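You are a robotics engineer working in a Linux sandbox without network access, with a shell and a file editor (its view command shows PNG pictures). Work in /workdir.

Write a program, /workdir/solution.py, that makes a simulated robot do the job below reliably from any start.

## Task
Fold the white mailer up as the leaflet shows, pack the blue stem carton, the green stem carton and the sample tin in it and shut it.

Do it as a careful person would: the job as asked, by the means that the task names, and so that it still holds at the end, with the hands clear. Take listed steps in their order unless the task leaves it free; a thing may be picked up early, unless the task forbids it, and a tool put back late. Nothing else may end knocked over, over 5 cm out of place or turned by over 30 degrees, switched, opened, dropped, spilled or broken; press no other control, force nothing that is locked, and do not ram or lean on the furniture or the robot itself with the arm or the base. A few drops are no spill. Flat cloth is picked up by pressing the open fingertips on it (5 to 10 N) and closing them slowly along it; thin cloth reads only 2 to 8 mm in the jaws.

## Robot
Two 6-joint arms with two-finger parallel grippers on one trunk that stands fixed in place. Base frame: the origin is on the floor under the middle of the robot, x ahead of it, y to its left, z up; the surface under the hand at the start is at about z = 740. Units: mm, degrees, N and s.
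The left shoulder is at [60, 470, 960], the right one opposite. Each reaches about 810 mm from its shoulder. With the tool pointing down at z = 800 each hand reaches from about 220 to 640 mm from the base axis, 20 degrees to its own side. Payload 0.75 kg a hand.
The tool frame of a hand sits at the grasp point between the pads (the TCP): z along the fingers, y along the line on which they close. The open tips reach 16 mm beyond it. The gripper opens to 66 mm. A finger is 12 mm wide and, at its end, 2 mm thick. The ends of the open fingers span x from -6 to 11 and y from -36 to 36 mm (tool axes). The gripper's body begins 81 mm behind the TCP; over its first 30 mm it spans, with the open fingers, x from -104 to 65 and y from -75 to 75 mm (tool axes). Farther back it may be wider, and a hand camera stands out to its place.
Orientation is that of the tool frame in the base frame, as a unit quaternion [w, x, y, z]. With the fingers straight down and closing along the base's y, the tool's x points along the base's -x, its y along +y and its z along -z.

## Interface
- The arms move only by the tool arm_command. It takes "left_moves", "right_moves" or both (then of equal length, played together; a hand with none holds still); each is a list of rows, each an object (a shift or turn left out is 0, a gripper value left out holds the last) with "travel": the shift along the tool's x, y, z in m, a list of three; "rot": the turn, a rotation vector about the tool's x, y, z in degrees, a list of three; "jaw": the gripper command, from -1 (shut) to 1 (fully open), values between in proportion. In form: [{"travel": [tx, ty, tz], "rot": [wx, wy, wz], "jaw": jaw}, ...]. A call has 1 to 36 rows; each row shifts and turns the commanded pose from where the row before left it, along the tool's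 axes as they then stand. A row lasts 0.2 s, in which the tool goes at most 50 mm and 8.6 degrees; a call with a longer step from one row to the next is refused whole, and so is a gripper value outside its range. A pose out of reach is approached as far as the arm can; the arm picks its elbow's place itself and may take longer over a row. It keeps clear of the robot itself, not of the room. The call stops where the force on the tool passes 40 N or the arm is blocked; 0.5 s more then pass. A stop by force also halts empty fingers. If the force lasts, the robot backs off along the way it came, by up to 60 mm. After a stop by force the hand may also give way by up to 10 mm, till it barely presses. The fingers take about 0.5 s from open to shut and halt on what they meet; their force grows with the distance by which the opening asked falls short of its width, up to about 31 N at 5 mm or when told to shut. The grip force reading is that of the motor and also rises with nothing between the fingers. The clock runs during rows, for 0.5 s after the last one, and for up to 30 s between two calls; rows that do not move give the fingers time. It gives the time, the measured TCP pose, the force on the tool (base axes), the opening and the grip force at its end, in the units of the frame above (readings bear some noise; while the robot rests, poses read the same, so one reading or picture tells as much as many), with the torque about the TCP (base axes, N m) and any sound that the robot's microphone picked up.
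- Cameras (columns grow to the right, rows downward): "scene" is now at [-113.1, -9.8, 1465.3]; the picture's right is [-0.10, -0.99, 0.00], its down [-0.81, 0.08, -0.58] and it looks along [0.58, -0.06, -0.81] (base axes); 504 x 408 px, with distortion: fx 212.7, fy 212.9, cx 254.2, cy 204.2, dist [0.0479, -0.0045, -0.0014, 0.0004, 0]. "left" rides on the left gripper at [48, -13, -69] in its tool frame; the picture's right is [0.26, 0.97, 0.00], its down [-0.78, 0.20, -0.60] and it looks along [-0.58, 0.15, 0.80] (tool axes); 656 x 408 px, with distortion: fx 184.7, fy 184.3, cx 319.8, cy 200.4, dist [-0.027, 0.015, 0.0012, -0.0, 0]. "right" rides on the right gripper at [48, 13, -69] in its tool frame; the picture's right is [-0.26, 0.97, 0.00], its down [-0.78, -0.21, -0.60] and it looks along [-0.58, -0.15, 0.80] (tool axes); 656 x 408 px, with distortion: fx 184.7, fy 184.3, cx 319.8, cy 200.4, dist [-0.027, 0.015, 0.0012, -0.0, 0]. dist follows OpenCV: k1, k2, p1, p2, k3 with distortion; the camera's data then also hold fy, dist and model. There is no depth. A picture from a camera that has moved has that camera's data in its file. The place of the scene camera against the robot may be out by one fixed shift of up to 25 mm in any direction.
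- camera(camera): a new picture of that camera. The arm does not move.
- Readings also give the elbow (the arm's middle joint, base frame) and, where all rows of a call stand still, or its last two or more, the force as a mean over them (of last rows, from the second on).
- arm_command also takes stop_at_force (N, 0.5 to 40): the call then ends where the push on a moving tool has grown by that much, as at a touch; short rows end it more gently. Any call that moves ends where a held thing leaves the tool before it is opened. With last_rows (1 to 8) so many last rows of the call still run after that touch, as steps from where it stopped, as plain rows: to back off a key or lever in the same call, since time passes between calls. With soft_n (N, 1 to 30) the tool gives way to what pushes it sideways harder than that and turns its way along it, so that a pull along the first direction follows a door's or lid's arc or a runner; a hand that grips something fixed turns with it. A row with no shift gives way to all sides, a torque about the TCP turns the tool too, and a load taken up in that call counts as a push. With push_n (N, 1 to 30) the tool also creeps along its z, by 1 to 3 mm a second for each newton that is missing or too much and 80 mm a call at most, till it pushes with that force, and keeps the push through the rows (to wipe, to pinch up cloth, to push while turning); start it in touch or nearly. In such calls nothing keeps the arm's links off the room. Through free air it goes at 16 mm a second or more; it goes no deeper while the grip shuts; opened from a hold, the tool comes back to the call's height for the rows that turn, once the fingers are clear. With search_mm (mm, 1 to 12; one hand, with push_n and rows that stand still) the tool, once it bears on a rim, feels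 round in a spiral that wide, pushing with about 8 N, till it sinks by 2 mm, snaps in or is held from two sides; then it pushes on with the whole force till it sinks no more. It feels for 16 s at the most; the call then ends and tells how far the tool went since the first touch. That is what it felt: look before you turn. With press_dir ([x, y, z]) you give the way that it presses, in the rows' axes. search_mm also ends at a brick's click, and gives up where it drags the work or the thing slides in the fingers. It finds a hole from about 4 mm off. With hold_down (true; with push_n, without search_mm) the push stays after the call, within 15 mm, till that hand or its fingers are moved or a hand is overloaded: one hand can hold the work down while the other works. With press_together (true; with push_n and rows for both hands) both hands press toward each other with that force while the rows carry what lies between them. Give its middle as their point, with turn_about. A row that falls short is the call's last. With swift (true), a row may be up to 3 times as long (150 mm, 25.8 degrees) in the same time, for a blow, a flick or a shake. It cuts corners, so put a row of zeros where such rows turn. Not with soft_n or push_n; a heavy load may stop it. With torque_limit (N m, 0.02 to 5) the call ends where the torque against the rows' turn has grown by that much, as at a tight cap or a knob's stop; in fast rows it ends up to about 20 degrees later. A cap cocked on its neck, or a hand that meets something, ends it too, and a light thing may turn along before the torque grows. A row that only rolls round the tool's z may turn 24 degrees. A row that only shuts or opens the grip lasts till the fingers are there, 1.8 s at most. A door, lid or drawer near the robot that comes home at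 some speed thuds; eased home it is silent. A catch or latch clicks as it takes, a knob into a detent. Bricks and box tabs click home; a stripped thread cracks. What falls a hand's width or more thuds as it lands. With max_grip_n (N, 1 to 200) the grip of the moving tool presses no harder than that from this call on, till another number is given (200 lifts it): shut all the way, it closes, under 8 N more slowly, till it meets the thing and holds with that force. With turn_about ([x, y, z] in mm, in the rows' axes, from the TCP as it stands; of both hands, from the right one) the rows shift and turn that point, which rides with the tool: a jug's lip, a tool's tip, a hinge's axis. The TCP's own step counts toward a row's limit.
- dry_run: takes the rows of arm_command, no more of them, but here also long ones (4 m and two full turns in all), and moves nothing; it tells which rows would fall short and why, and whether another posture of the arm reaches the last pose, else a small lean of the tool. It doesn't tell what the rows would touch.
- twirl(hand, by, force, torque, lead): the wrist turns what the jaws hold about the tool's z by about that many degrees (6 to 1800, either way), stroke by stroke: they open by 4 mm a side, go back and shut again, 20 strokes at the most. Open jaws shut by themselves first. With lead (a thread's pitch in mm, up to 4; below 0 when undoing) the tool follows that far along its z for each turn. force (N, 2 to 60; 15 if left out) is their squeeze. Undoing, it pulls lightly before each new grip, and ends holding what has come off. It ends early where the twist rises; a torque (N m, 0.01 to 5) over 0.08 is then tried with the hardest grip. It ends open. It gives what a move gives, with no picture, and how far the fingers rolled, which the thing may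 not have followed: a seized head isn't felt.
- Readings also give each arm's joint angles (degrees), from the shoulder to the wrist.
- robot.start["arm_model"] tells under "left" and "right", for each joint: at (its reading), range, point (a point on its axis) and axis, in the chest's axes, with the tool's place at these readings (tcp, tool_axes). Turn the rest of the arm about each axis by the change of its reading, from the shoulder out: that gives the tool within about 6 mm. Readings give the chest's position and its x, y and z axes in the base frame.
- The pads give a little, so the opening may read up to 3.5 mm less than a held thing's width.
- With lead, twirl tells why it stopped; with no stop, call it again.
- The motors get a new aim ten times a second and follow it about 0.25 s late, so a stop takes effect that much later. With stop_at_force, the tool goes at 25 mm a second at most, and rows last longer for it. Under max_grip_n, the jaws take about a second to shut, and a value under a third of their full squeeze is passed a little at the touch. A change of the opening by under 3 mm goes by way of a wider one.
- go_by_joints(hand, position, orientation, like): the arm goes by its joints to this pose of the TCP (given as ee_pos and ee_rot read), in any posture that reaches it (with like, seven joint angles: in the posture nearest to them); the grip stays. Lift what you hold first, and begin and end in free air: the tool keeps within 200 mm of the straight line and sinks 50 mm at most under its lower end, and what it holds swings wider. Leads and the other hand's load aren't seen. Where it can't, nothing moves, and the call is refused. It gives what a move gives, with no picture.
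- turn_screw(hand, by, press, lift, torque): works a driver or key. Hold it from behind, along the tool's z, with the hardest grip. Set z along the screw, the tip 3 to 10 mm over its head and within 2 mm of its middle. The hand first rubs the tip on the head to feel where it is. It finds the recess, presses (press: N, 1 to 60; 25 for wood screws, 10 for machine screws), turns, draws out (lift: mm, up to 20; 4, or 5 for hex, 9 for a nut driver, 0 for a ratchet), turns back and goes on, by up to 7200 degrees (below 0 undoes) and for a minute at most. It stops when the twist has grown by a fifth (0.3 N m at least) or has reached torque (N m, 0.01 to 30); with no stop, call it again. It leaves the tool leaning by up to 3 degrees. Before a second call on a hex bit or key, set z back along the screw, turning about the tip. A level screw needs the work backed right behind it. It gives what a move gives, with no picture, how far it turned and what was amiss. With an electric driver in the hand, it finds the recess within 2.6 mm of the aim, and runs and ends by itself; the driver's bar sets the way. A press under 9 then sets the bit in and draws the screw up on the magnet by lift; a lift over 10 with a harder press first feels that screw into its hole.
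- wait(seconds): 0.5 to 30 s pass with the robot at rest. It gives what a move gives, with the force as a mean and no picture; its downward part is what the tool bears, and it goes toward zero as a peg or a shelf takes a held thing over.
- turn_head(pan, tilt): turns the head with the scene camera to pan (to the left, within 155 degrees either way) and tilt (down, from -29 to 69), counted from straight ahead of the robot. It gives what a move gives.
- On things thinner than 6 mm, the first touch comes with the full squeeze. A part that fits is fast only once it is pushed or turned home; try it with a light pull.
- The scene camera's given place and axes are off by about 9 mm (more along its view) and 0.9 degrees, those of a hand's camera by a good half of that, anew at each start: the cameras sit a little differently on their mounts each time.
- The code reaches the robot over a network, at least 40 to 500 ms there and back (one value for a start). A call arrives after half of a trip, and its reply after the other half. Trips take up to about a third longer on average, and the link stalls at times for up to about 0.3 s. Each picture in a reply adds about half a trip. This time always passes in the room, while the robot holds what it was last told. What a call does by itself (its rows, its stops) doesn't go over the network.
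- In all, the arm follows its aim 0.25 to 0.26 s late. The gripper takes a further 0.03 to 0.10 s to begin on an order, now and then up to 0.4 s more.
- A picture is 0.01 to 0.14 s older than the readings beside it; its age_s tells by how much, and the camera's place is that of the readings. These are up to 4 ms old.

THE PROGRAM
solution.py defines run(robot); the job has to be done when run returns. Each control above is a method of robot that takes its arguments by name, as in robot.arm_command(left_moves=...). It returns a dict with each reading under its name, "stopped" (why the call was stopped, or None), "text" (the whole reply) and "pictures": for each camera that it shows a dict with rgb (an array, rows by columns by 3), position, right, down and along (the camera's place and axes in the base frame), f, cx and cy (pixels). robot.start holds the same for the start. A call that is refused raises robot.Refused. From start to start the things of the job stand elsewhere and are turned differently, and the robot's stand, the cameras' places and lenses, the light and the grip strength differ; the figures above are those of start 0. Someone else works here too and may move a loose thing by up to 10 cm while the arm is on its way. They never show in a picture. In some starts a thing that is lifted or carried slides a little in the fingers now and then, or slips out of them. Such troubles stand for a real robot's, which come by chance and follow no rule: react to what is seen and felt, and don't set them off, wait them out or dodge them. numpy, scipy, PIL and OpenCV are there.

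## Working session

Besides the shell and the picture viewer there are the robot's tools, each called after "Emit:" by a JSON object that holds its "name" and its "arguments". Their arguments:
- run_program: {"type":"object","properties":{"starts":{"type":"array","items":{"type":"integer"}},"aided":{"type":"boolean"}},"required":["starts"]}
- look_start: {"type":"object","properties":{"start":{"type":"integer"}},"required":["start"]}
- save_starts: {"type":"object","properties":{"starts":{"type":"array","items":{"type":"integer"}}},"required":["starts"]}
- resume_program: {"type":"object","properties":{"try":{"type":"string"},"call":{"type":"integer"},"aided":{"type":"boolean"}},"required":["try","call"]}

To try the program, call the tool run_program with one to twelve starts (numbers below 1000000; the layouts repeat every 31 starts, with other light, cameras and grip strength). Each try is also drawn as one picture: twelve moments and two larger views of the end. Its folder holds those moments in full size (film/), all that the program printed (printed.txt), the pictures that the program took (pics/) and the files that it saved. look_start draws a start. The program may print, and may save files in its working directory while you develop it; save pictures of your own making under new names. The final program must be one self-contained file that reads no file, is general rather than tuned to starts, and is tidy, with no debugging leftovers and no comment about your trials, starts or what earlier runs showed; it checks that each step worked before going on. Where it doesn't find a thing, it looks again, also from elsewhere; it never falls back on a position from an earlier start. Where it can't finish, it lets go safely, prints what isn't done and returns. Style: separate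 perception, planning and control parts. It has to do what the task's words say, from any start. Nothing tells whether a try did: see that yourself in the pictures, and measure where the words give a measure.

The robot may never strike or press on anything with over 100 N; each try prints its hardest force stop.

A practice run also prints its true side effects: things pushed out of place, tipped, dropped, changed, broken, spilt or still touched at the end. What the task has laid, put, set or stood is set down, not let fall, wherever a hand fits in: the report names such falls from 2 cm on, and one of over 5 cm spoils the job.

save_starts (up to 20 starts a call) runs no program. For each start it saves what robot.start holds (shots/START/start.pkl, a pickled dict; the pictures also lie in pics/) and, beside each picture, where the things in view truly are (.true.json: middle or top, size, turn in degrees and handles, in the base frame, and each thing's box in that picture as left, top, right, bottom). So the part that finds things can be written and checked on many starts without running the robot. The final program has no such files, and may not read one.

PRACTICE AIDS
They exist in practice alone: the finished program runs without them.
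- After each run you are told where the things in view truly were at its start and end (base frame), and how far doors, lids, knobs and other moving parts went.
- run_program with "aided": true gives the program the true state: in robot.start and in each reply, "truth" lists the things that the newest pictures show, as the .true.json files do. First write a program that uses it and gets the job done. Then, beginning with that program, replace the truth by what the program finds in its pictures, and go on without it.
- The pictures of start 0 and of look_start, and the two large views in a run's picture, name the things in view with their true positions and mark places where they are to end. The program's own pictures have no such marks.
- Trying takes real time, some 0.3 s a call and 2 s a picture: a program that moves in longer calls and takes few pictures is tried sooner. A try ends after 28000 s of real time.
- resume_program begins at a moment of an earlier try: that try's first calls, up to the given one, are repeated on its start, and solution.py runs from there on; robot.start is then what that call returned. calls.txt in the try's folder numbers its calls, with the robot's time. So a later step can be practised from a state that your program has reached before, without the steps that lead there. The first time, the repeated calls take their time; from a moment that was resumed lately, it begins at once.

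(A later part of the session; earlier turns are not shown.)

View /workdir/pics/m.png

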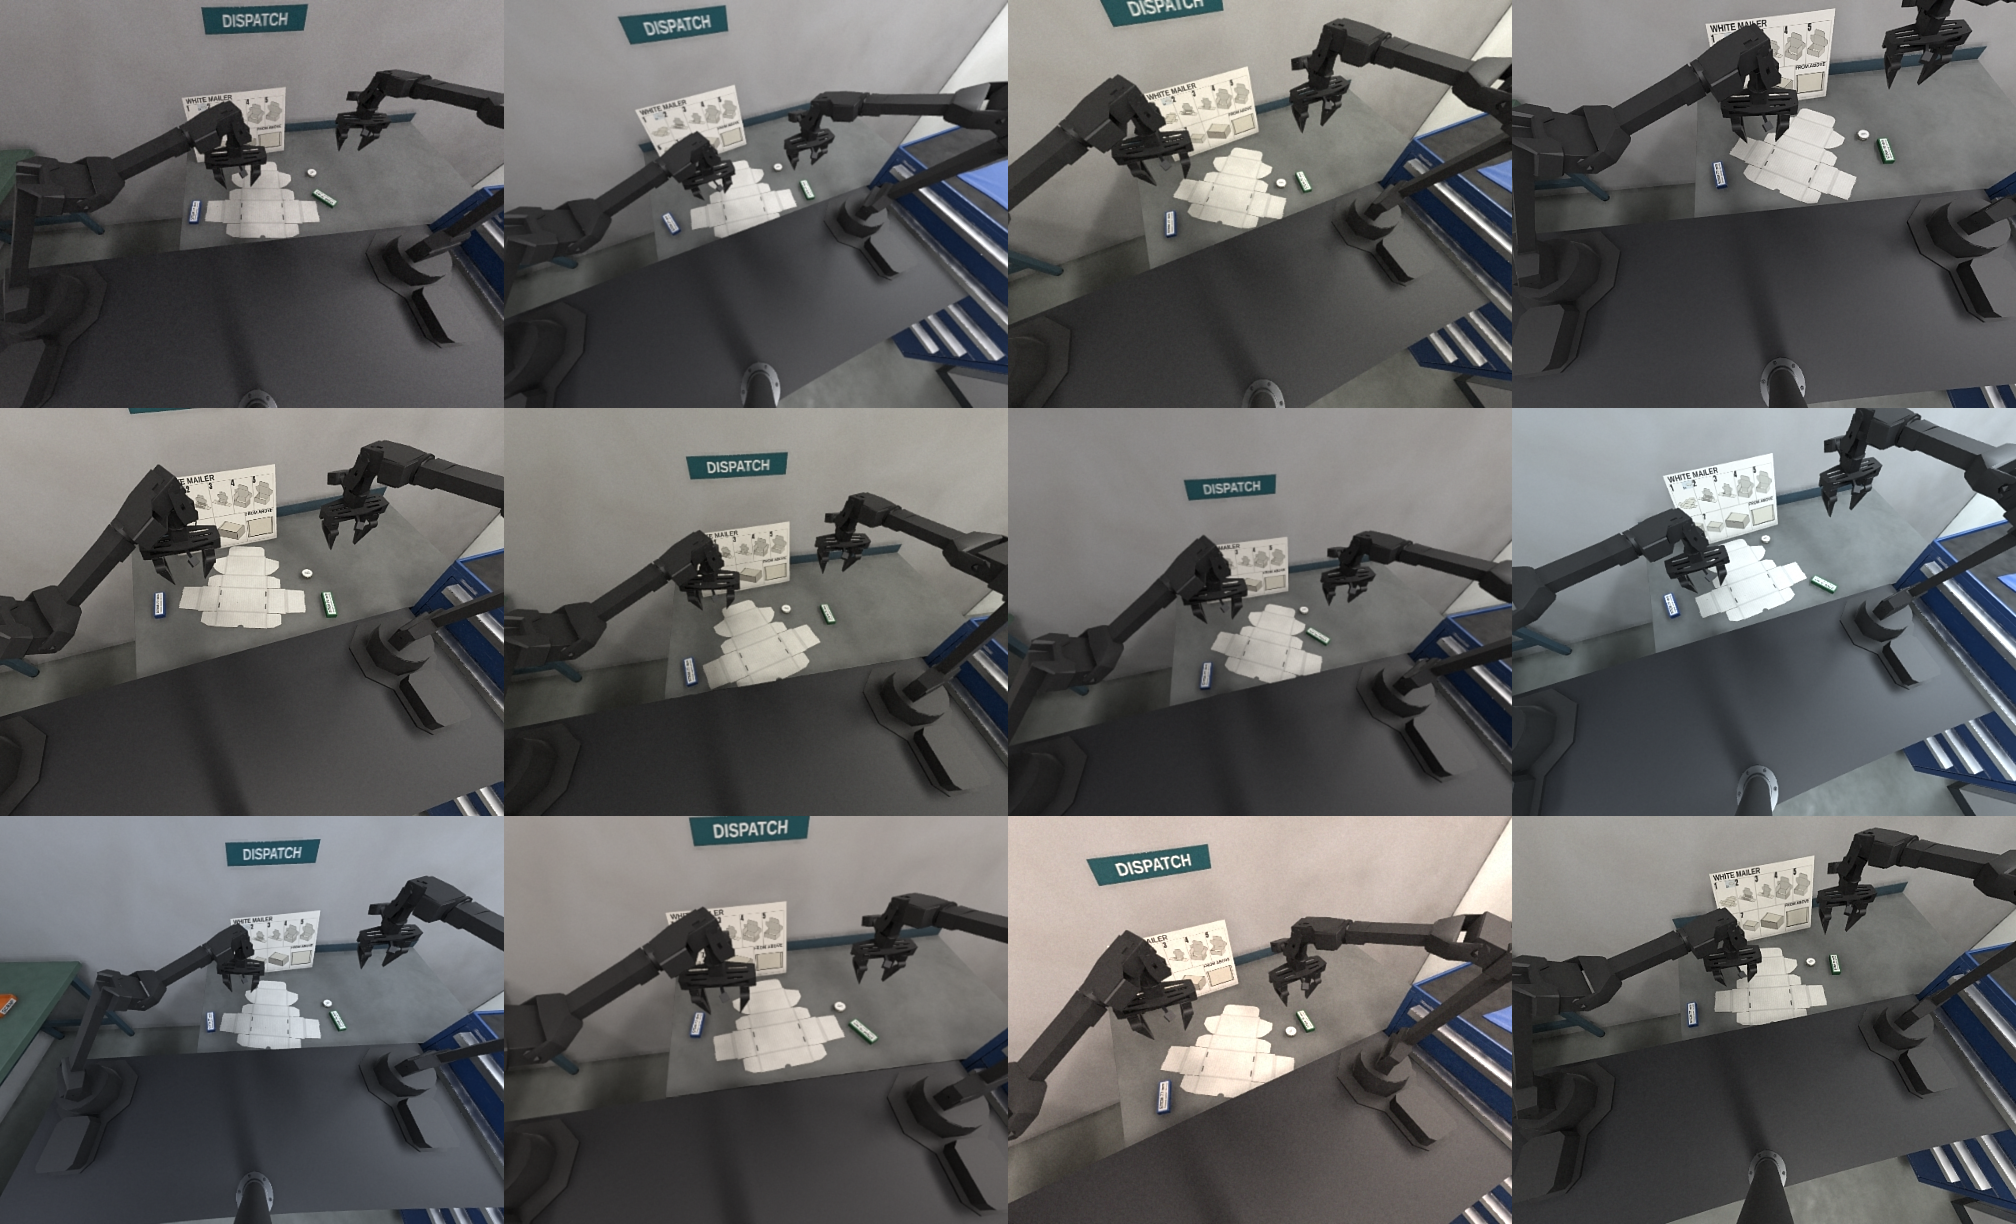

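```bash
cd /workdir; python3 - <<'E'
import json
names={}
for s in range(31):
    for c in ['scene','left','right']:
        for t in json.load(open(f'shots/{s}/pics/000_{c}.true.json'))['things']: names[t['name']]=names.get(t['name'],0)+1
print(names)
import sys,importlib
for m in ['mujoco','numpy','scipy','cv2','PIL','matplotlib','numba','skimage','torch']:
    try: print(m,importlib.import_module(m).__version__)
    except Exception as e: print(m,'none')
E
which gcc g++ cc clang
cat > solution.py <<'E'
import numpy as np, os, sys
from scipy.spatial.transform import Rotation as Ro
def quat(R):
    q=Ro.from_matrix(R).as_quat(); return [float(q[3]),*map(float,q[:3])]
def frame(z,y):
    z=np.array(z,float);z/=np.linalg.norm(z);y=np.array(y,float);y-=z*(y@z);y/=np.linalg.norm(y)
    return np.c_[np.cross(y,z),y,z]
def run(robot):
    print(os.getcwd(), robot.start.keys())
    print(robot.start.get('truth'))
    def go(h,p,R):
        try:
            r=robot.go_by_joints(hand=h,position=list(p),orientation=quat(R)); print(r['text'])
        except robot.Refused as e: print('refused',e)
    go('left',[350,250,1000],frame([0,0,-1],[0,1,0]))
    robot.camera(camera='scene')
    go('right',[600,-100,900],frame([1,0,0.0],[0,1,0]))
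    robot.camera(camera='right')
    go('right',[680,-100,880],frame([1,0.25,0.1],[0,1,0]))
    robot.camera(camera='right')
    go('right',[640,-100,860],frame([1,0,0.1],[0,-1,0]))
    robot.camera(camera='right')
    go('right',[620,-100,800],frame([0.3,0,-1],[0,1,0]))
    robot.camera(camera='right')
    go('right',[470,-100,850],frame([0.3,0,-1],[0,1,0]))
    robot.camera(camera='right')
    r=robot.arm_command(right_moves=[{'jaw':-1}]); print(r['text'], r.keys(), r['pictures'].keys())
E
```

```text
{'white mailer': 93, 'blue stem carton': 93, 'white mailer inside': 93, 'green stem carton': 93, 'sample tin': 93, 'white mailer left front ear': 93, 'white mailer front wall': 90, 'white mailer left outer wall': 93, 'white mailer left wall top': 87, 'white mailer right inner wall': 78, 'white mailer left inner wall': 78, 'white mailer right wall top': 84, 'white mailer right back ear': 57, 'white mailer left back ear': 63, 'white mailer right outer wall': 84, 'white mailer back wall': 72, 'white mailer right front ear': 66, 'white mailer right lid wing': 30, 'white mailer left lid wing': 30, 'white mailer lid': 18}
mujoco 3.10.0
numpy 2.3.5
scipy 1.16.1
cv2 4.12.0
PIL 12.3.0
matplotlib none
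numba none
skimage none
torch nonewhich: no gcc in (/usr/local/sbin:/usr/local/bin:/usr/sbin:/usr/bin:/sbin:/bin)
which: no g++ in (/usr/local/sbin:/usr/local/bin:/usr/sbin:/usr/bin:/sbin:/bin)
which: no cc in (/usr/local/sbin:/usr/local/bin:/usr/sbin:/usr/bin:/sbin:/bin)
which: no clang in (/usr/local/sbin:/usr/local/bin:/usr/sbin:/usr/bin:/sbin:/bin)
```

Emit:
{"name": "run_program", "arguments": {"starts": [0], "aided": true}}

```text
start 0: the program ran to its end; ended at 17 s after 13 calls; force stops 0; side effects: none; picture: runs/003_start0/film.png
truly, at the start (base frame, mm): white mailer middle [350.0, -94.0, 741.0], turned -97.0 degrees; blue stem carton middle [372.0, 167.0, 749.0], turned -6.0 degrees; white mailer inside top [354.0, -94.0, 743.0], turned -97.0 degrees; green stem carton middle [378.0, -355.0, 749.0], turned 40.0 degrees; sample tin middle [520.0, -342.0, 748.0], turned -61.0 degrees; white mailer left front ear middle [279.0, 24.0, 741.0], turned to -0.0 degrees (shut 90.0, open 0.0); white mailer front wall middle [265.0, -83.0, 741.0], turned to 0.0 degrees (shut 90.0, open 0.0); white mailer left outer wall middle [364.0, 25.0, 741.0], turned to -0.0 degrees (shut 90.0, open 0.0); white mailer left wall top middle [369.0, 60.0, 741.0], turned to 0.0 degrees (shut 90.0, open 0.0); white mailer right inner wall middle [327.0, -281.0, 741.0], turned to 0.0 degrees (shut 90.0, open 0.0); white mailer left inner wall middle [373.0, 94.0, 741.0], turned to 0.0 degrees (shut 90.0, open 0.0); white mailer right wall top middle [331.0, -247.0, 741.0], turned to 0.0 degrees (shut 90.0, open 0.0); white mailer right back ear middle [420.0, -212.0, 741.0], turned to 0.0 degrees (shut 90.0, open 0.0); white mailer left back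 ear middle [446.0, 4.0, 741.0], turned to 0.0 degrees (shut 90.0, open 0.0); white mailer right outer wall middle [335.0, -213.0, 741.0], turned to -0.0 degrees (shut 90.0, open 0.0); white mailer back wall middle [435.0, -104.0, 741.0], turned to -0.0 degrees (shut 90.0, open 0.0)
truly, at the end (base frame, mm): white mailer middle [329.0, -46.0, 742.0], turned -92.0 degrees; blue stem carton middle [367.0, 194.0, 749.0], turned -3.0 degrees; white mailer inside top [333.0, -47.0, 743.0], turned -92.0 degrees; green stem carton middle [378.0, -355.0, 749.0], turned 40.0 degrees; sample tin middle [520.0, -342.0, 748.0], turned -61.0 degrees; white mailer right lid wing middle [494.0, -154.0, 742.0], turned to 0.2 degrees (shut 90.0, open 0.0); white mailer lid middle [499.0, -54.0, 742.0], turned to 0.1 degrees (shut 90.0, open 0.0); white mailer back wall middle [415.0, -50.0, 742.0], turned to -0.0 degrees (shut 90.0, open 0.0); white mailer right back ear middle [409.0, -159.0, 742.0], turned to 0.5 degrees (shut 90.0, open 0.0); white mailer tuck flap middle [579.0, -57.0, 742.0], turned to 0.4 degrees (shut 90.0, open 0.0); white mailer right outer wall middle [324.0, -166.0, 742.0], turned to 0.0 degrees (shut 90.0, open 0.0); white mailer left lid wing middle [503.0, 46.0, 742.0], turned to 0.5 degrees (shut 90.0, open 0.0); white mailer right wall top middle [323.0, -201.0, 742.0], turned to 0.0 degrees (shut 90.0, open 0.0); white mailer left back ear middle [418.0, 59.0, 742.0], turned to 0.5 degrees (shut 90.0, open 0.0); white mailer right inner wall middle [321.0, -235.0, 742.0], turned to 0.0 degrees (shut 90.0, open 0.0); white mailer left outer wall middle [334.0, 74.0, 742.0], turned to -0.0 degrees (shut 90.0, open 0.0)
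truly, parts that move: white mailer left front ear turns from 90 (shut) to 0 (open) degrees: -0 at the start, -0 to -0 on the way, -0 at the end; white mailer front wall turns from 90 (shut) to 0 (open) degrees: 0 at the start, 0 to 0 on the way, 0 at the end; white mailer left outer wall turns from 90 (shut) to 0 (open) degrees: -0 at the start, -0 to 0.1 on the way, -0 at the end; white mailer left wall top turns from 90 (shut) to 0 (open) degrees: 0 at the start, 0 to 0.3 on the way, 0.3 at the end; white mailer right inner wall turns from 90 (shut) to 0 (open) degrees: 0 at the start, 0 to 0 on the way, 0 at the end; white mailer left inner wall turns from 90 (shut) to 0 (open) degrees: 0 at the start, 0 to 0.3 on the way, 0.3 at the end; white mailer right wall top turns from 90 (shut) to 0 (open) degrees: 0 at the start, 0 to 0 on the way, 0 at the end; white mailer right back ear turns from 90 (shut) to 0 (open) degrees: 0 at the start, 0 to 0.5 on the way, 0.5 at the end

right_contact_force: [4.0, -6.5, 13.5]
right_torque: [-0.97, 1.5, 0.89]
right_grip_width: 66.1
right_grasp_force: 0.0
right_joint angles: [42.6, 65.0, 0.0, 63.3, 51.9, -60.5, 138.3]
right_elbow: [279.0, -268.9, 1032.8]
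chest position: [-0.2, -0.1, 960.0]
chest axes: [[1.0, 0.0, 0.0002], [0.0, 1.0, 0.0001], [-0.0002, -0.0001, 1.0]]
head pan, tilt: [-5.9, 54.6]
refused it found no way there; nothing moved
time: 14.8
left_ee_pos: [349.5, 249.9, 988.1]
left_ee_rot: [-0.015, -0.001, 1.0, 0.011]
left_contact_force: [6.2, -6.7, 0.5]
left_torque: [0.08, 0.07, 0.02]
left_grip_width: 66.1
left_grasp_force: 0.2
left_joint angles: [37.2, 3.7, 0.0, 99.3, 0.0, 79.1, 37.3]
left_elbow: [123.0, 421.9, 1255.0]
right_ee_pos: [466.7, -104.1, 824.3]
right_ee_rot: [0.127, 0.003, 0.992, -0.014]
right_contact_force: [11.7, 11.6, -5.2]
right_torque: [0.24, -0.08, 0.01]
right_grip_width: 66.1
right_grasp_force: 0.1
right_joint angles: [46.2, 41.5, 0.0, 73.7, -14.0, 56.6, 53.3]
right_elbow: [228.0, -294.0, 1145.0]
chest position: [0.0, 0.0, 960.0]
chest axes: [[1.0, 0.0, 0.0], [0.0, 1.0, 0.0], [0.0, 0.0, 1.0]]
head pan, tilt: [-5.9, 54.6]
time: 16.5
left_ee_pos: [349.5, 250.0, 988.2]
left_ee_rot: [-0.015, -0.001, 1.0, 0.011]
left_contact_force: [5.9, -4.7, -0.8]
left_mean force: [6.18, -5.07, -0.55]
left_torque: [0.13, 0.1, 0.01]
left_grip_width: 66.1
left_grasp_force: 0.1
left_joint angles: [37.2, 3.7, 0.0, 99.3, 0.1, 79.1, 37.3]
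left_elbow: [123.0, 422.1, 1256.1]
right_ee_pos: [466.5, -105.7, 824.8]
right_ee_rot: [0.129, 0.0, 0.991, -0.018]
right_contact_force: [11.3, 11.8, -3.6]
right_mean force: [12.02, 11.75, -4.46]
right_torque: [-0.08, 0.13, -0.11]
right_grip_width: 0.0
right_grasp_force: 23.9
right_joint angles: [46.2, 41.3, 0.0, 74.0, -14.4, 56.7, 53.2]
right_elbow: [227.9, -295.0, 1146.1]
right joints allow a turn about the tool's z of: [120.0, -220.0]
chest position: [0.0, 0.0, 960.0]
chest axes: [[1.0, 0.0, 0.0], [0.0, 1.0, 0.0], [0.0, 0.0, 1.0]]
head pan, tilt: [-5.9, 54.6] dict_keys(['stopped', 'text', 'time', 'left_ee_pos', 'left_ee_rot', 'left_contact_force', 'left_mean force', 'left_torque', 'left_grip_width', 'left_grasp_force', 'left_joint angles', 'left_elbow', 'right_ee_pos', 'right_ee_rot', 'right_contact_force', 'right_mean force', 'right_torque', 'right_grip_width', 'right_grasp_force', 'right_joint angles', 'right_elbow', "right joints allow a turn about the tool's z of", 'chest position', 'chest axes', 'head pan, tilt', 'truth', 'pictures']) dict_keys([])
```

```bash
cd /workdir; ls -R runs/003_start0; cat runs/003_start0/calls.txt; head -c 600 runs/003_start0/printed.txt; echo; grep -E "right_ee|refused|stop" runs/003_start0/printed.txt | tail -n +2| cut -c1-200
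```

```text
runs/003_start0:
calls.txt
film
film.png
pics
printed.txt
solution.py

runs/003_start0/film:
00_0s.png
01_0s.png
02_2s.png
03_2s.png
04_2s.png
05_8s.png
06_8s.png
07_15s.png
08_15s.png
09_15s.png
10_17s.png
11_17s.png

runs/003_start0/pics:
000_left.json
000_left.png
000_right.json
000_right.png
000_scene.json
000_scene.png
002_scene.json
002_scene.png
004_right.json
004_right.png
007_right.json
007_right.png
009_right.json
009_right.png
011_right.json
011_right.png
014_right.json
014_right.png
1 2.0 s go_by_joints
2 2.1 s camera
3 5.8 s go_by_joints
4 6.0 s camera
5 7.6 s go_by_joints
6 7.8 s camera
7 10.9 s go_by_joints
8 11.1 s camera
9 11.6 s camera
10 14.8 s go_by_joints
11 15.1 s camera
12 16.5 s arm_command
/workdir/runs/003_start0 dict_keys(['stopped', 'text', 'time', 'left_ee_pos', 'left_ee_rot', 'left_contact_force', 'left_torque', 'left_grip_width', 'left_grasp_force', 'left_joint angles', 'left_elbow', 'right_ee_pos', 'right_ee_rot', 'right_contact_force', 'right_torque', 'right_grip_width', 'right_grasp_force', 'right_joint angles', 'right_elbow', 'chest position', 'chest axes', 'head pan, tilt', 'truth', 'pictures', 'arm_model'])
[{'name': 'white mailer', 'centre': [350.0, -94.0, 741.0], 'size': [176.0, 108.0, 3.0], 'yaw': -97.0, 'tilt': 0, 'foot_top_z': [740.0, 743.0]}, {'name': 'blue ste
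right_ee_pos: [414.9, -388.8, 981.3]
right_ee_rot: [-0.005, -0.002, 1.0, -0.002]
right_ee_pos: [599.1, -103.3, 889.8]
right_ee_rot: [0.7, -0.006, 0.715, -0.003]
right_ee_pos: [677.1, -101.0, 868.1]
right_ee_rot: [0.729, -0.092, 0.674, 0.076]
right_ee_pos: [650.7, -113.4, 870.1]
right_ee_rot: [0.028, 0.665, 0.012, 0.747]
refused it found no way there; nothing moved
right_ee_pos: [466.7, -104.1, 824.3]
right_ee_rot: [0.127, 0.003, 0.992, -0.014]
right_ee_pos: [466.5, -105.7, 824.8]
right_ee_rot: [0.129, 0.0, 0.991, -0.018]
head pan, tilt: [-5.9, 54.6] dict_keys(['stopped', 'text', 'time', 'left_ee_pos', 'left_ee_rot', 'left_contact_force', 'left_mean force', 'left_torque', 'left_grip_width', 'left_grasp_force', 'left_jo
```

View /workdir/runs/003_start0/film.png

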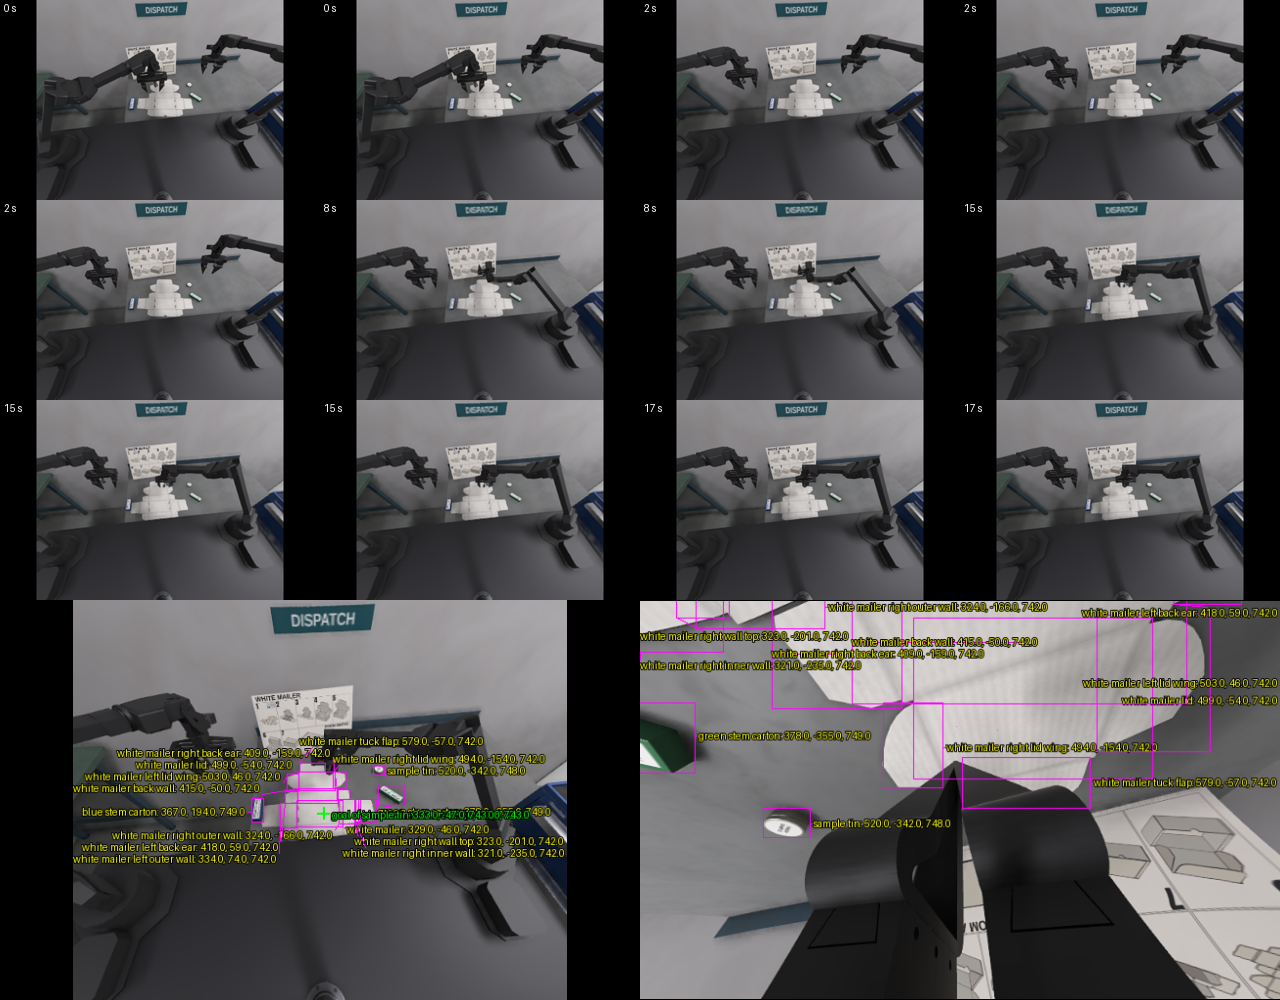

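```bash
cd /workdir; python3 -c "
from PIL import Image
W=Image.new('RGB',(656*2,408*2))
for i,n in enumerate(['004','007','009','011']):
    im=Image.open(f'runs/003_start0/pics/{n}_right.png')
    if i<2: im=im.rotate(180)
    W.paste(im,((i%2)*656,(i//2)*408))
W.save('pics/m.png')
"
```

```text
(no output)
```

View /workdir/pics/m.png

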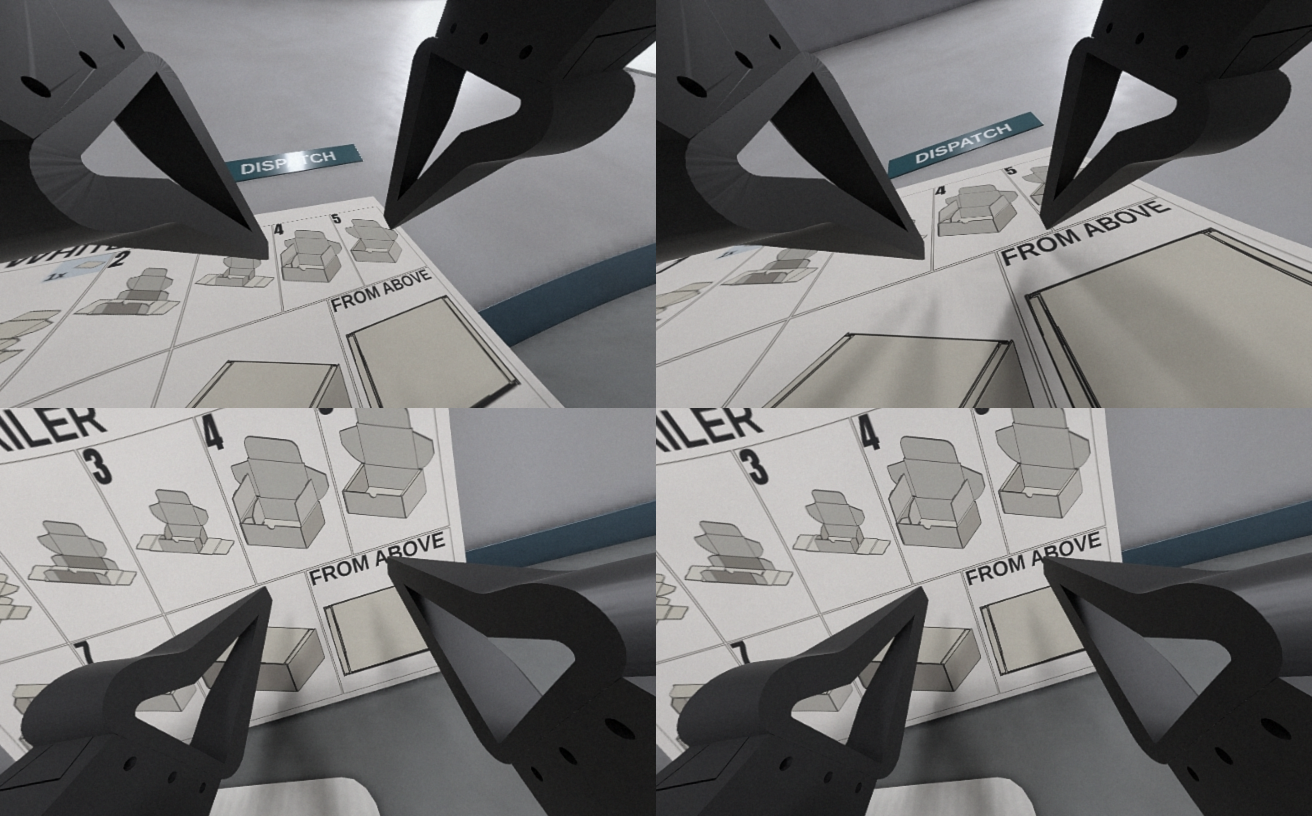

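```bash
mkdir -p /workdir/dev; cd /workdir; cat > dev/h0.py <<'E'
import numpy as np, pickle, time
from scipy.spatial.transform import Rotation as Ro
def quat(R):
    q=Ro.from_matrix(R).as_quat(); return [float(q[3]),*map(float,q[:3])]
def mat(q): return Ro.from_quat([*q[1:],q[0]]).as_matrix()
def frame(z,y):
    z=np.array(z,float);z/=np.linalg.norm(z);y=np.array(y,float);y-=z*(y@z);y/=np.linalg.norm(y)
    return np.c_[np.cross(y,z),y,z]
class Log:
    def __init__(s,robot):
        s.r=robot; s.start=robot.start; s.Refused=robot.Refused; s.f=open('log.pkl','wb'); pickle.dump(('start',{},robot.start),s.f); s.last=robot.start
    def note(s,name,**k):
        pickle.dump(('note',dict(name=name,**k),None),s.f); s.f.flush()
    def __getattr__(s,n):
        def f(**k):
            r=getattr(s.r,n)(**k); pickle.dump((n,k,r),s.f); s.f.flush()
            if 'left_ee_pos' in r: s.last=r
            return r
        return f
def load(p):
    out=[];f=open(p,'rb')
    while True:
        try: out.append(pickle.load(f))
        except EOFError: return out
class H:
    def __init__(s,robot):
        s.r=Log(robot); st=robot.start
        s.c={h:(np.array(st[h+'_ee_pos']),mat(st[h+'_ee_rot'])) for h in('left','right')}
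    def pose(s,h): return np.array(s.r.last[h+'_ee_pos']),mat(s.r.last[h+'_ee_rot'])
    def joints(s,h,p,R):
        r=s.r.go_by_joints(hand=h,position=[float(x) for x in p],orientation=quat(R)); s.c[h]=(np.array(p,float),R); return r
    def rows(s,h,p,R,step=30,ang=7,jaw=None):
        p0,R0=s.c[h]; p=np.array(p,float); w=Ro.from_matrix(R0.T@R).as_rotvec()
        n=int(max(1,np.ceil(np.linalg.norm(p-p0)/step),np.ceil(np.degrees(np.linalg.norm(w))/ang)))
        rows=[]
        for i in range(n):
            Ri=R0@Ro.from_rotvec(w*i/n).as_matrix()
            row={'travel':(Ri.T@(p-p0)/n/1000).tolist(),'rot':(np.degrees(w)/n).tolist()}
            if jaw is not None: row['jaw']=jaw
            rows.append(row)
        return rows
    def go(s,h,p,R=None,step=30,ang=7,jaw=None,**k):
        if R is None: R=s.c[h][1]
        rows=s.rows(h,p,R,step,ang,jaw)
        for i in range(0,len(rows),36):
            r=s.r.arm_command(**{h+'_moves':rows[i:i+36]},**k)
            if r['stopped']: print('STOP',r['stopped']); break
        s.c[h]=(np.array(p,float),R); return r
E
cat > solution.py <<'E'
import sys; sys.path.insert(0,'/workdir/dev')
from h0 import *
def run(robot):
    h=H(robot); r=h.r
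    D=frame([0,0,-1],[0,1,0])
    h.joints('left',[350,250,1000],D)
    h.joints('right',[400,-300,1000],D)
    print(r.dry_run(right_moves=[{'travel':[0,0,0.01]}])['text'])
    print(r.dry_run(right_moves=[{'travel':[-0.5,0,0.01]}])['text'])
    r.turn_head(pan=-10,tilt=50); r.camera(camera='scene')
    for p,z in [([400,-200,900],[-.5,0,-1]),([330,-100,880],[-.5,0,-1]),([330,30,860],[-.5,0.3,-1]),([450,-50,860],[-.5,0,-1]),([520,-120,860],[-.3,0,-1]),([260,-100,840],[-.5,0,-1]),([300,-100,1000],[-.5,0,-1])]:
        h.go('right',p,frame(z,[0,1,0])); r.camera(camera='right')
    for p in [[560,20,900],[600,30,830],[600,-60,830],[600,30,960]]:
        h.go('right',p,frame([1,0.3,-1],[0,1,0])); r.camera(camera='right')
    h.go('right',[400,-150,980],frame([0,1,-1],[-1,0,0]))
    for a,j in [(0,1),(0,-1),(45,-1),(90,-1),(90,1),(-90,-1),(-180,-1)]:
        h.go('left',[430,-20,960],Ro.from_euler('z',a,degrees=True).as_matrix()@D,jaw=j) if a!=-90 else (h.go('left',[430,-20,960],D),h.go('left',[430,-20,960],Ro.from_euler('z',a,degrees=True).as_matrix()@D,jaw=j))
        r.camera(camera='right')
    print('.'*1500)
E
```

```text
(no output)
```

Emit:
{"name": "run_program", "arguments": {"starts": [0], "aided": true}}

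```text
start 0: the program ran to its end; ended at 54 s after 44 calls; force stops 0; side effects: none; picture: runs/004_start0/film.png
truly, at the start (base frame, mm): white mailer middle [350.0, -94.0, 741.0], turned -97.0 degrees; blue stem carton middle [372.0, 167.0, 749.0], turned -6.0 degrees; white mailer inside top [354.0, -94.0, 743.0], turned -97.0 degrees; green stem carton middle [378.0, -355.0, 749.0], turned 40.0 degrees; sample tin middle [520.0, -342.0, 748.0], turned -61.0 degrees; white mailer left front ear middle [279.0, 24.0, 741.0], turned to -0.0 degrees (shut 90.0, open 0.0); white mailer front wall middle [265.0, -83.0, 741.0], turned to 0.0 degrees (shut 90.0, open 0.0); white mailer left outer wall middle [364.0, 25.0, 741.0], turned to -0.0 degrees (shut 90.0, open 0.0); white mailer left wall top middle [369.0, 60.0, 741.0], turned to 0.0 degrees (shut 90.0, open 0.0); white mailer right inner wall middle [327.0, -281.0, 741.0], turned to 0.0 degrees (shut 90.0, open 0.0); white mailer left inner wall middle [373.0, 94.0, 741.0], turned to 0.0 degrees (shut 90.0, open 0.0); white mailer right wall top middle [331.0, -247.0, 741.0], turned to 0.0 degrees (shut 90.0, open 0.0); white mailer right back ear middle [420.0, -212.0, 741.0], turned to 0.0 degrees (shut 90.0, open 0.0); white mailer left back ear middle [446.0, 4.0, 741.0], turned to 0.0 degrees (shut 90.0, open 0.0); white mailer right outer wall middle [335.0, -213.0, 741.0], turned to -0.0 degrees (shut 90.0, open 0.0); white mailer back wall middle [435.0, -104.0, 741.0], turned to -0.0 degrees (shut 90.0, open 0.0)
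truly, at the end (base frame, mm): white mailer middle [350.0, -94.0, 741.0], turned -97.0 degrees; blue stem carton middle [372.0, 167.0, 749.0], turned -6.0 degrees; white mailer inside top [354.0, -94.0, 743.0], turned -97.0 degrees; green stem carton middle [378.0, -355.0, 749.0], turned 40.0 degrees; sample tin middle [520.0, -342.0, 748.0], turned -61.0 degrees; white mailer left back ear middle [446.0, 4.0, 741.0], turned to 0.0 degrees (shut 90.0, open 0.0); white mailer left outer wall middle [364.0, 25.0, 741.0], turned to -0.0 degrees (shut 90.0, open 0.0); white mailer left wall top middle [369.0, 60.0, 741.0], turned to 0.0 degrees (shut 90.0, open 0.0); white mailer left inner wall middle [373.0, 94.0, 741.0], turned to 0.0 degrees (shut 90.0, open 0.0); white mailer left lid wing middle [530.0, -15.0, 741.0], turned to 0.0 degrees (shut 90.0, open 0.0); white mailer front wall middle [265.0, -83.0, 741.0], turned to 0.0 degrees (shut 90.0, open 0.0); white mailer right outer wall middle [335.0, -213.0, 741.0], turned to -0.0 degrees (shut 90.0, open 0.0); white mailer back wall middle [435.0, -104.0, 741.0], turned to -0.0 degrees (shut 90.0, open 0.0); white mailer left front ear middle [279.0, 24.0, 741.0], turned to -0.0 degrees (shut 90.0, open 0.0); white mailer right front ear middle [253.0, -191.0, 741.0], turned to -0.0 degrees (shut 90.0, open 0.0); white mailer right back ear middle [420.0, -212.0, 741.0], turned to 0.0 degrees (shut 90.0, open 0.0)
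truly, parts that move: white mailer left front ear turns from 90 (shut) to 0 (open) degrees: -0 at the start, -0 to -0 on the way, -0 at the end; white mailer front wall turns from 90 (shut) to 0 (open) degrees: 0 at the start, 0 to 0 on the way, 0 at the end; white mailer left outer wall turns from 90 (shut) to 0 (open) degrees: -0 at the start, -0 to -0 on the way, -0 at the end; white mailer left wall top turns from 90 (shut) to 0 (open) degrees: 0 at the start, 0 to 0 on the way, 0 at the end; white mailer right inner wall turns from 90 (shut) to 0 (open) degrees: 0 at the start, 0 to 0 on the way, 0 at the end; white mailer left inner wall turns from 90 (shut) to 0 (open) degrees: 0 at the start, 0 to 0 on the way, 0 at the end; white mailer right wall top turns from 90 (shut) to 0 (open) degrees: 0 at the start, 0 to 0 on the way, 0 at the end; white mailer right back ear turns from 90 (shut) to 0 (open) degrees: 0 at the start, 0 to 0 on the way, 0 at the end
every row is in reach
right hand would fall short: row 1 (row 1: the arm is stretched; short by 310.0 mm and 0.0 degrees; no clear posture reaches the last pose from here)
..............................................................................................................................................................................................................................................................................................................................................................................................................................................................................................................................................................................................................................................................................................................................................................................................................................................................................................................................................................................................................................................................................................................................................................................................................................................................................................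..............................................................................................................................................................................................................................................................
```

```bash
cd /workdir; cat > dev/mont.py <<'E'
import sys,glob,os
from PIL import Image,ImageDraw
def mont(files,cols=2,scale=1.0,out='/workdir/pics/m.png',gamma=1.0):
    ims=[]
    for f in files:
        im=Image.open(f).convert('RGB')
        if f.endswith('left.png') or f.endswith('right.png'): im=im.rotate(180)
        if gamma!=1: im=im.point(lambda v:255*(v/255)**gamma)
        im=im.resize((int(im.width*scale),int(im.height*scale)),Image.LANCZOS)
        ImageDraw.Draw(im).text((3,3),os.path.basename(f),fill=(255,255,0)); ims.append(im)
    w=max(i.width for i in ims);h=max(i.height for i in ims)
    W=Image.new('RGB',(w*min(cols,len(ims)),h*((len(ims)+cols-1)//cols)))
    for i,im in enumerate(ims): W.paste(im,((i%cols)*w,(i//cols)*h))
    W.save(out)
if __name__=='__main__':
    mont(sys.argv[4:],int(sys.argv[1]),float(sys.argv[2]),gamma=float(sys.argv[3]))
E
ls runs/004_start0/pics/*.png | xargs -n1 basename | tr '\n' ' '; python3 dev/mont.py 3 1 1 $(ls runs/004_start0/pics/0*_right.png | sed -n '2,12p' | sed '7d;8d')
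python3 - <<'E'
import json,numpy as np,sys
sys.path.insert(0,'dev')
from h0 import *
acc={}
def add(T):
    m=[t for t in T if t['name']=='white mailer'][0]
    ax=[t for t in T if 'left outer' in t['name']]
    a=np.radians(m['yaw']);R=np.array([[np.cos(a),-np.sin(a),0],[np.sin(a),np.cos(a),0],[0,0,1]]);c=np.array(m['centre'])
    for t in T:
        if 'pivot' in t:
            acc.setdefault(t['name'],[]).append(np.r_[(t['pivot']-c)@R,(t['centre']-c)@R,(t.get('handles',[c])[0]-c)@R,np.array(t['axis'])@R])
for s in range(31): add(json.load(open(f'shots/{s}/pics/000_scene.true.json'))['things'])
for n,k,r in load('runs/004_start0/log.pkl'):
    if n=='camera': add(r['truth']) if any(t['name']=='white mailer' for t in r['truth']) else 0
for n,v in sorted(acc.items()): print(n,np.mean(v,0).round(1).tolist(),len(v))
E
```

```text
000_left.png 000_right.png 000_scene.png 006_scene.png 008_right.png 010_right.png 013_right.png 015_right.png 017_right.png 020_right.png 022_right.png 025_right.png 027_right.png 029_right.png 032_right.png 036_right.png 038_right.png 040_right.png 043_right.png 045_right.png 049_right.png 052_right.png white mailer back wall [-0.3, 53.6, 0.0, -0.2, 85.6, 0.0, 0.0, 0.0, 0.0, 1.0, 0.0, 0.0] 43
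white mailer front wall [-0.2, -54.2, 0.0, -0.3, -85.4, 0.0, 0.0, 0.0, 0.0, -1.0, -0.0, 0.0] 44
white mailer left back ear [-85.0, 86.2, 0.0, -108.8, 83.7, 0.0, -127.3, 80.2, 0.0, -0.0, 1.0, 0.0] 39
white mailer left front ear [-85.0, -86.5, 0.0, -108.7, -84.3, 0.0, -127.0, -80.5, 0.0, -0.0, 1.0, 0.0] 45
white mailer left inner wall [-158.2, -0.1, 0.0, -189.2, -0.1, 0.0, -212.5, -0.4, 0.0, -0.0, 1.0, 0.0] 42
white mailer left lid wing [-77.1, 167.8, 0.0, -100.3, 169.2, 0.0, -123.5, 179.6, 0.0, -0.0, 1.0, 0.0] 24
white mailer left outer wall [-88.4, -0.3, 0.0, -120.0, -0.2, 0.0, 0.0, 0.0, 0.0, -0.0, 1.0, 0.0] 49
white mailer left wall top [-151.6, -0.2, 0.0, -155.0, 0.1, 0.0, 0.0, 0.0, 0.0, -0.0, 1.0, 0.0] 47
white mailer lid [-0.2, 116.8, 0.0, -0.4, 169.3, 0.0, 0.0, 0.0, 0.0, 1.0, 0.0, 0.0] 15
white mailer right back ear [84.7, 86.1, 0.0, 108.7, 84.1, 0.0, 126.6, 80.1, 0.0, 0.0, -1.0, 0.0] 32
white mailer right front ear [84.6, -86.4, 0.0, 108.5, -84.3, 0.0, 126.9, -80.3, 0.0, 0.0, -1.0, 0.0] 35
white mailer right inner wall [158.1, -0.0, 0.0, 189.0, -0.1, 0.0, 212.4, -0.1, 0.0, 0.0, -1.0, 0.0] 31
white mailer right lid wing [76.7, 167.6, 0.0, 100.2, 169.5, 0.0, 123.1, 180.2, 0.0, 0.0, -1.0, 0.0] 17
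white mailer right outer wall [88.1, -0.2, 0.0, 119.9, -0.3, 0.0, 0.0, 0.0, 0.0, 0.0, -1.0, 0.0] 43
white mailer right wall top [151.3, -0.2, 0.0, 154.7, -0.1, 0.0, 0.0, 0.0, 0.0, 0.0, -1.0, 0.0] 34
white mailer tuck flap [-0.0, 221.7, 0.0, -0.4, 249.8, 0.0, -0.9, 269.9, 0.0, 1.0, 0.0, 0.0] 6
```

View /workdir/pics/m.png

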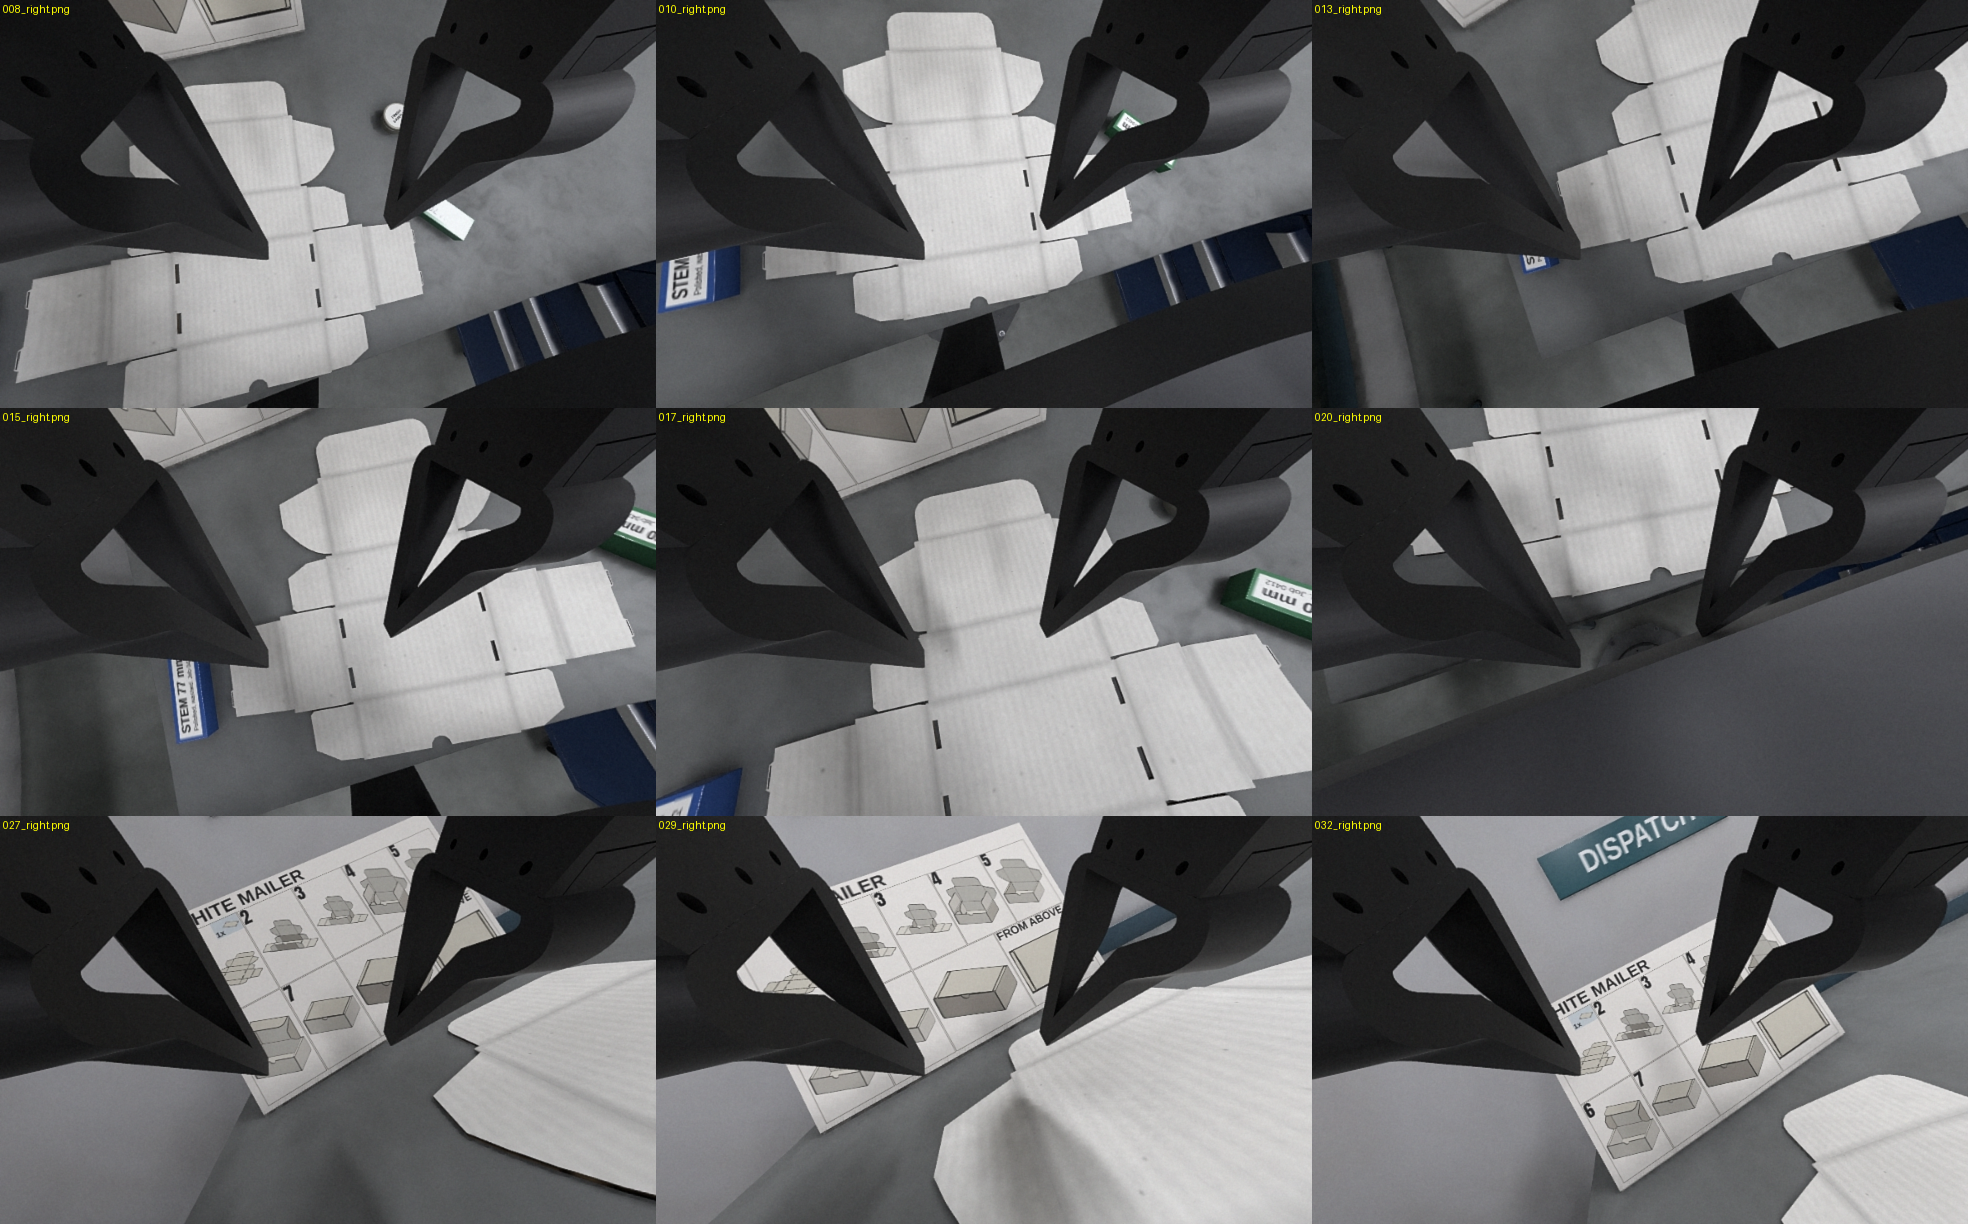

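```bash
cd /workdir; python3 dev/mont.py 3 0.8 0.55 $(ls runs/004_start0/pics/0{36,38,43,45,49,52}_right.png)
```

```text
(no output)
```

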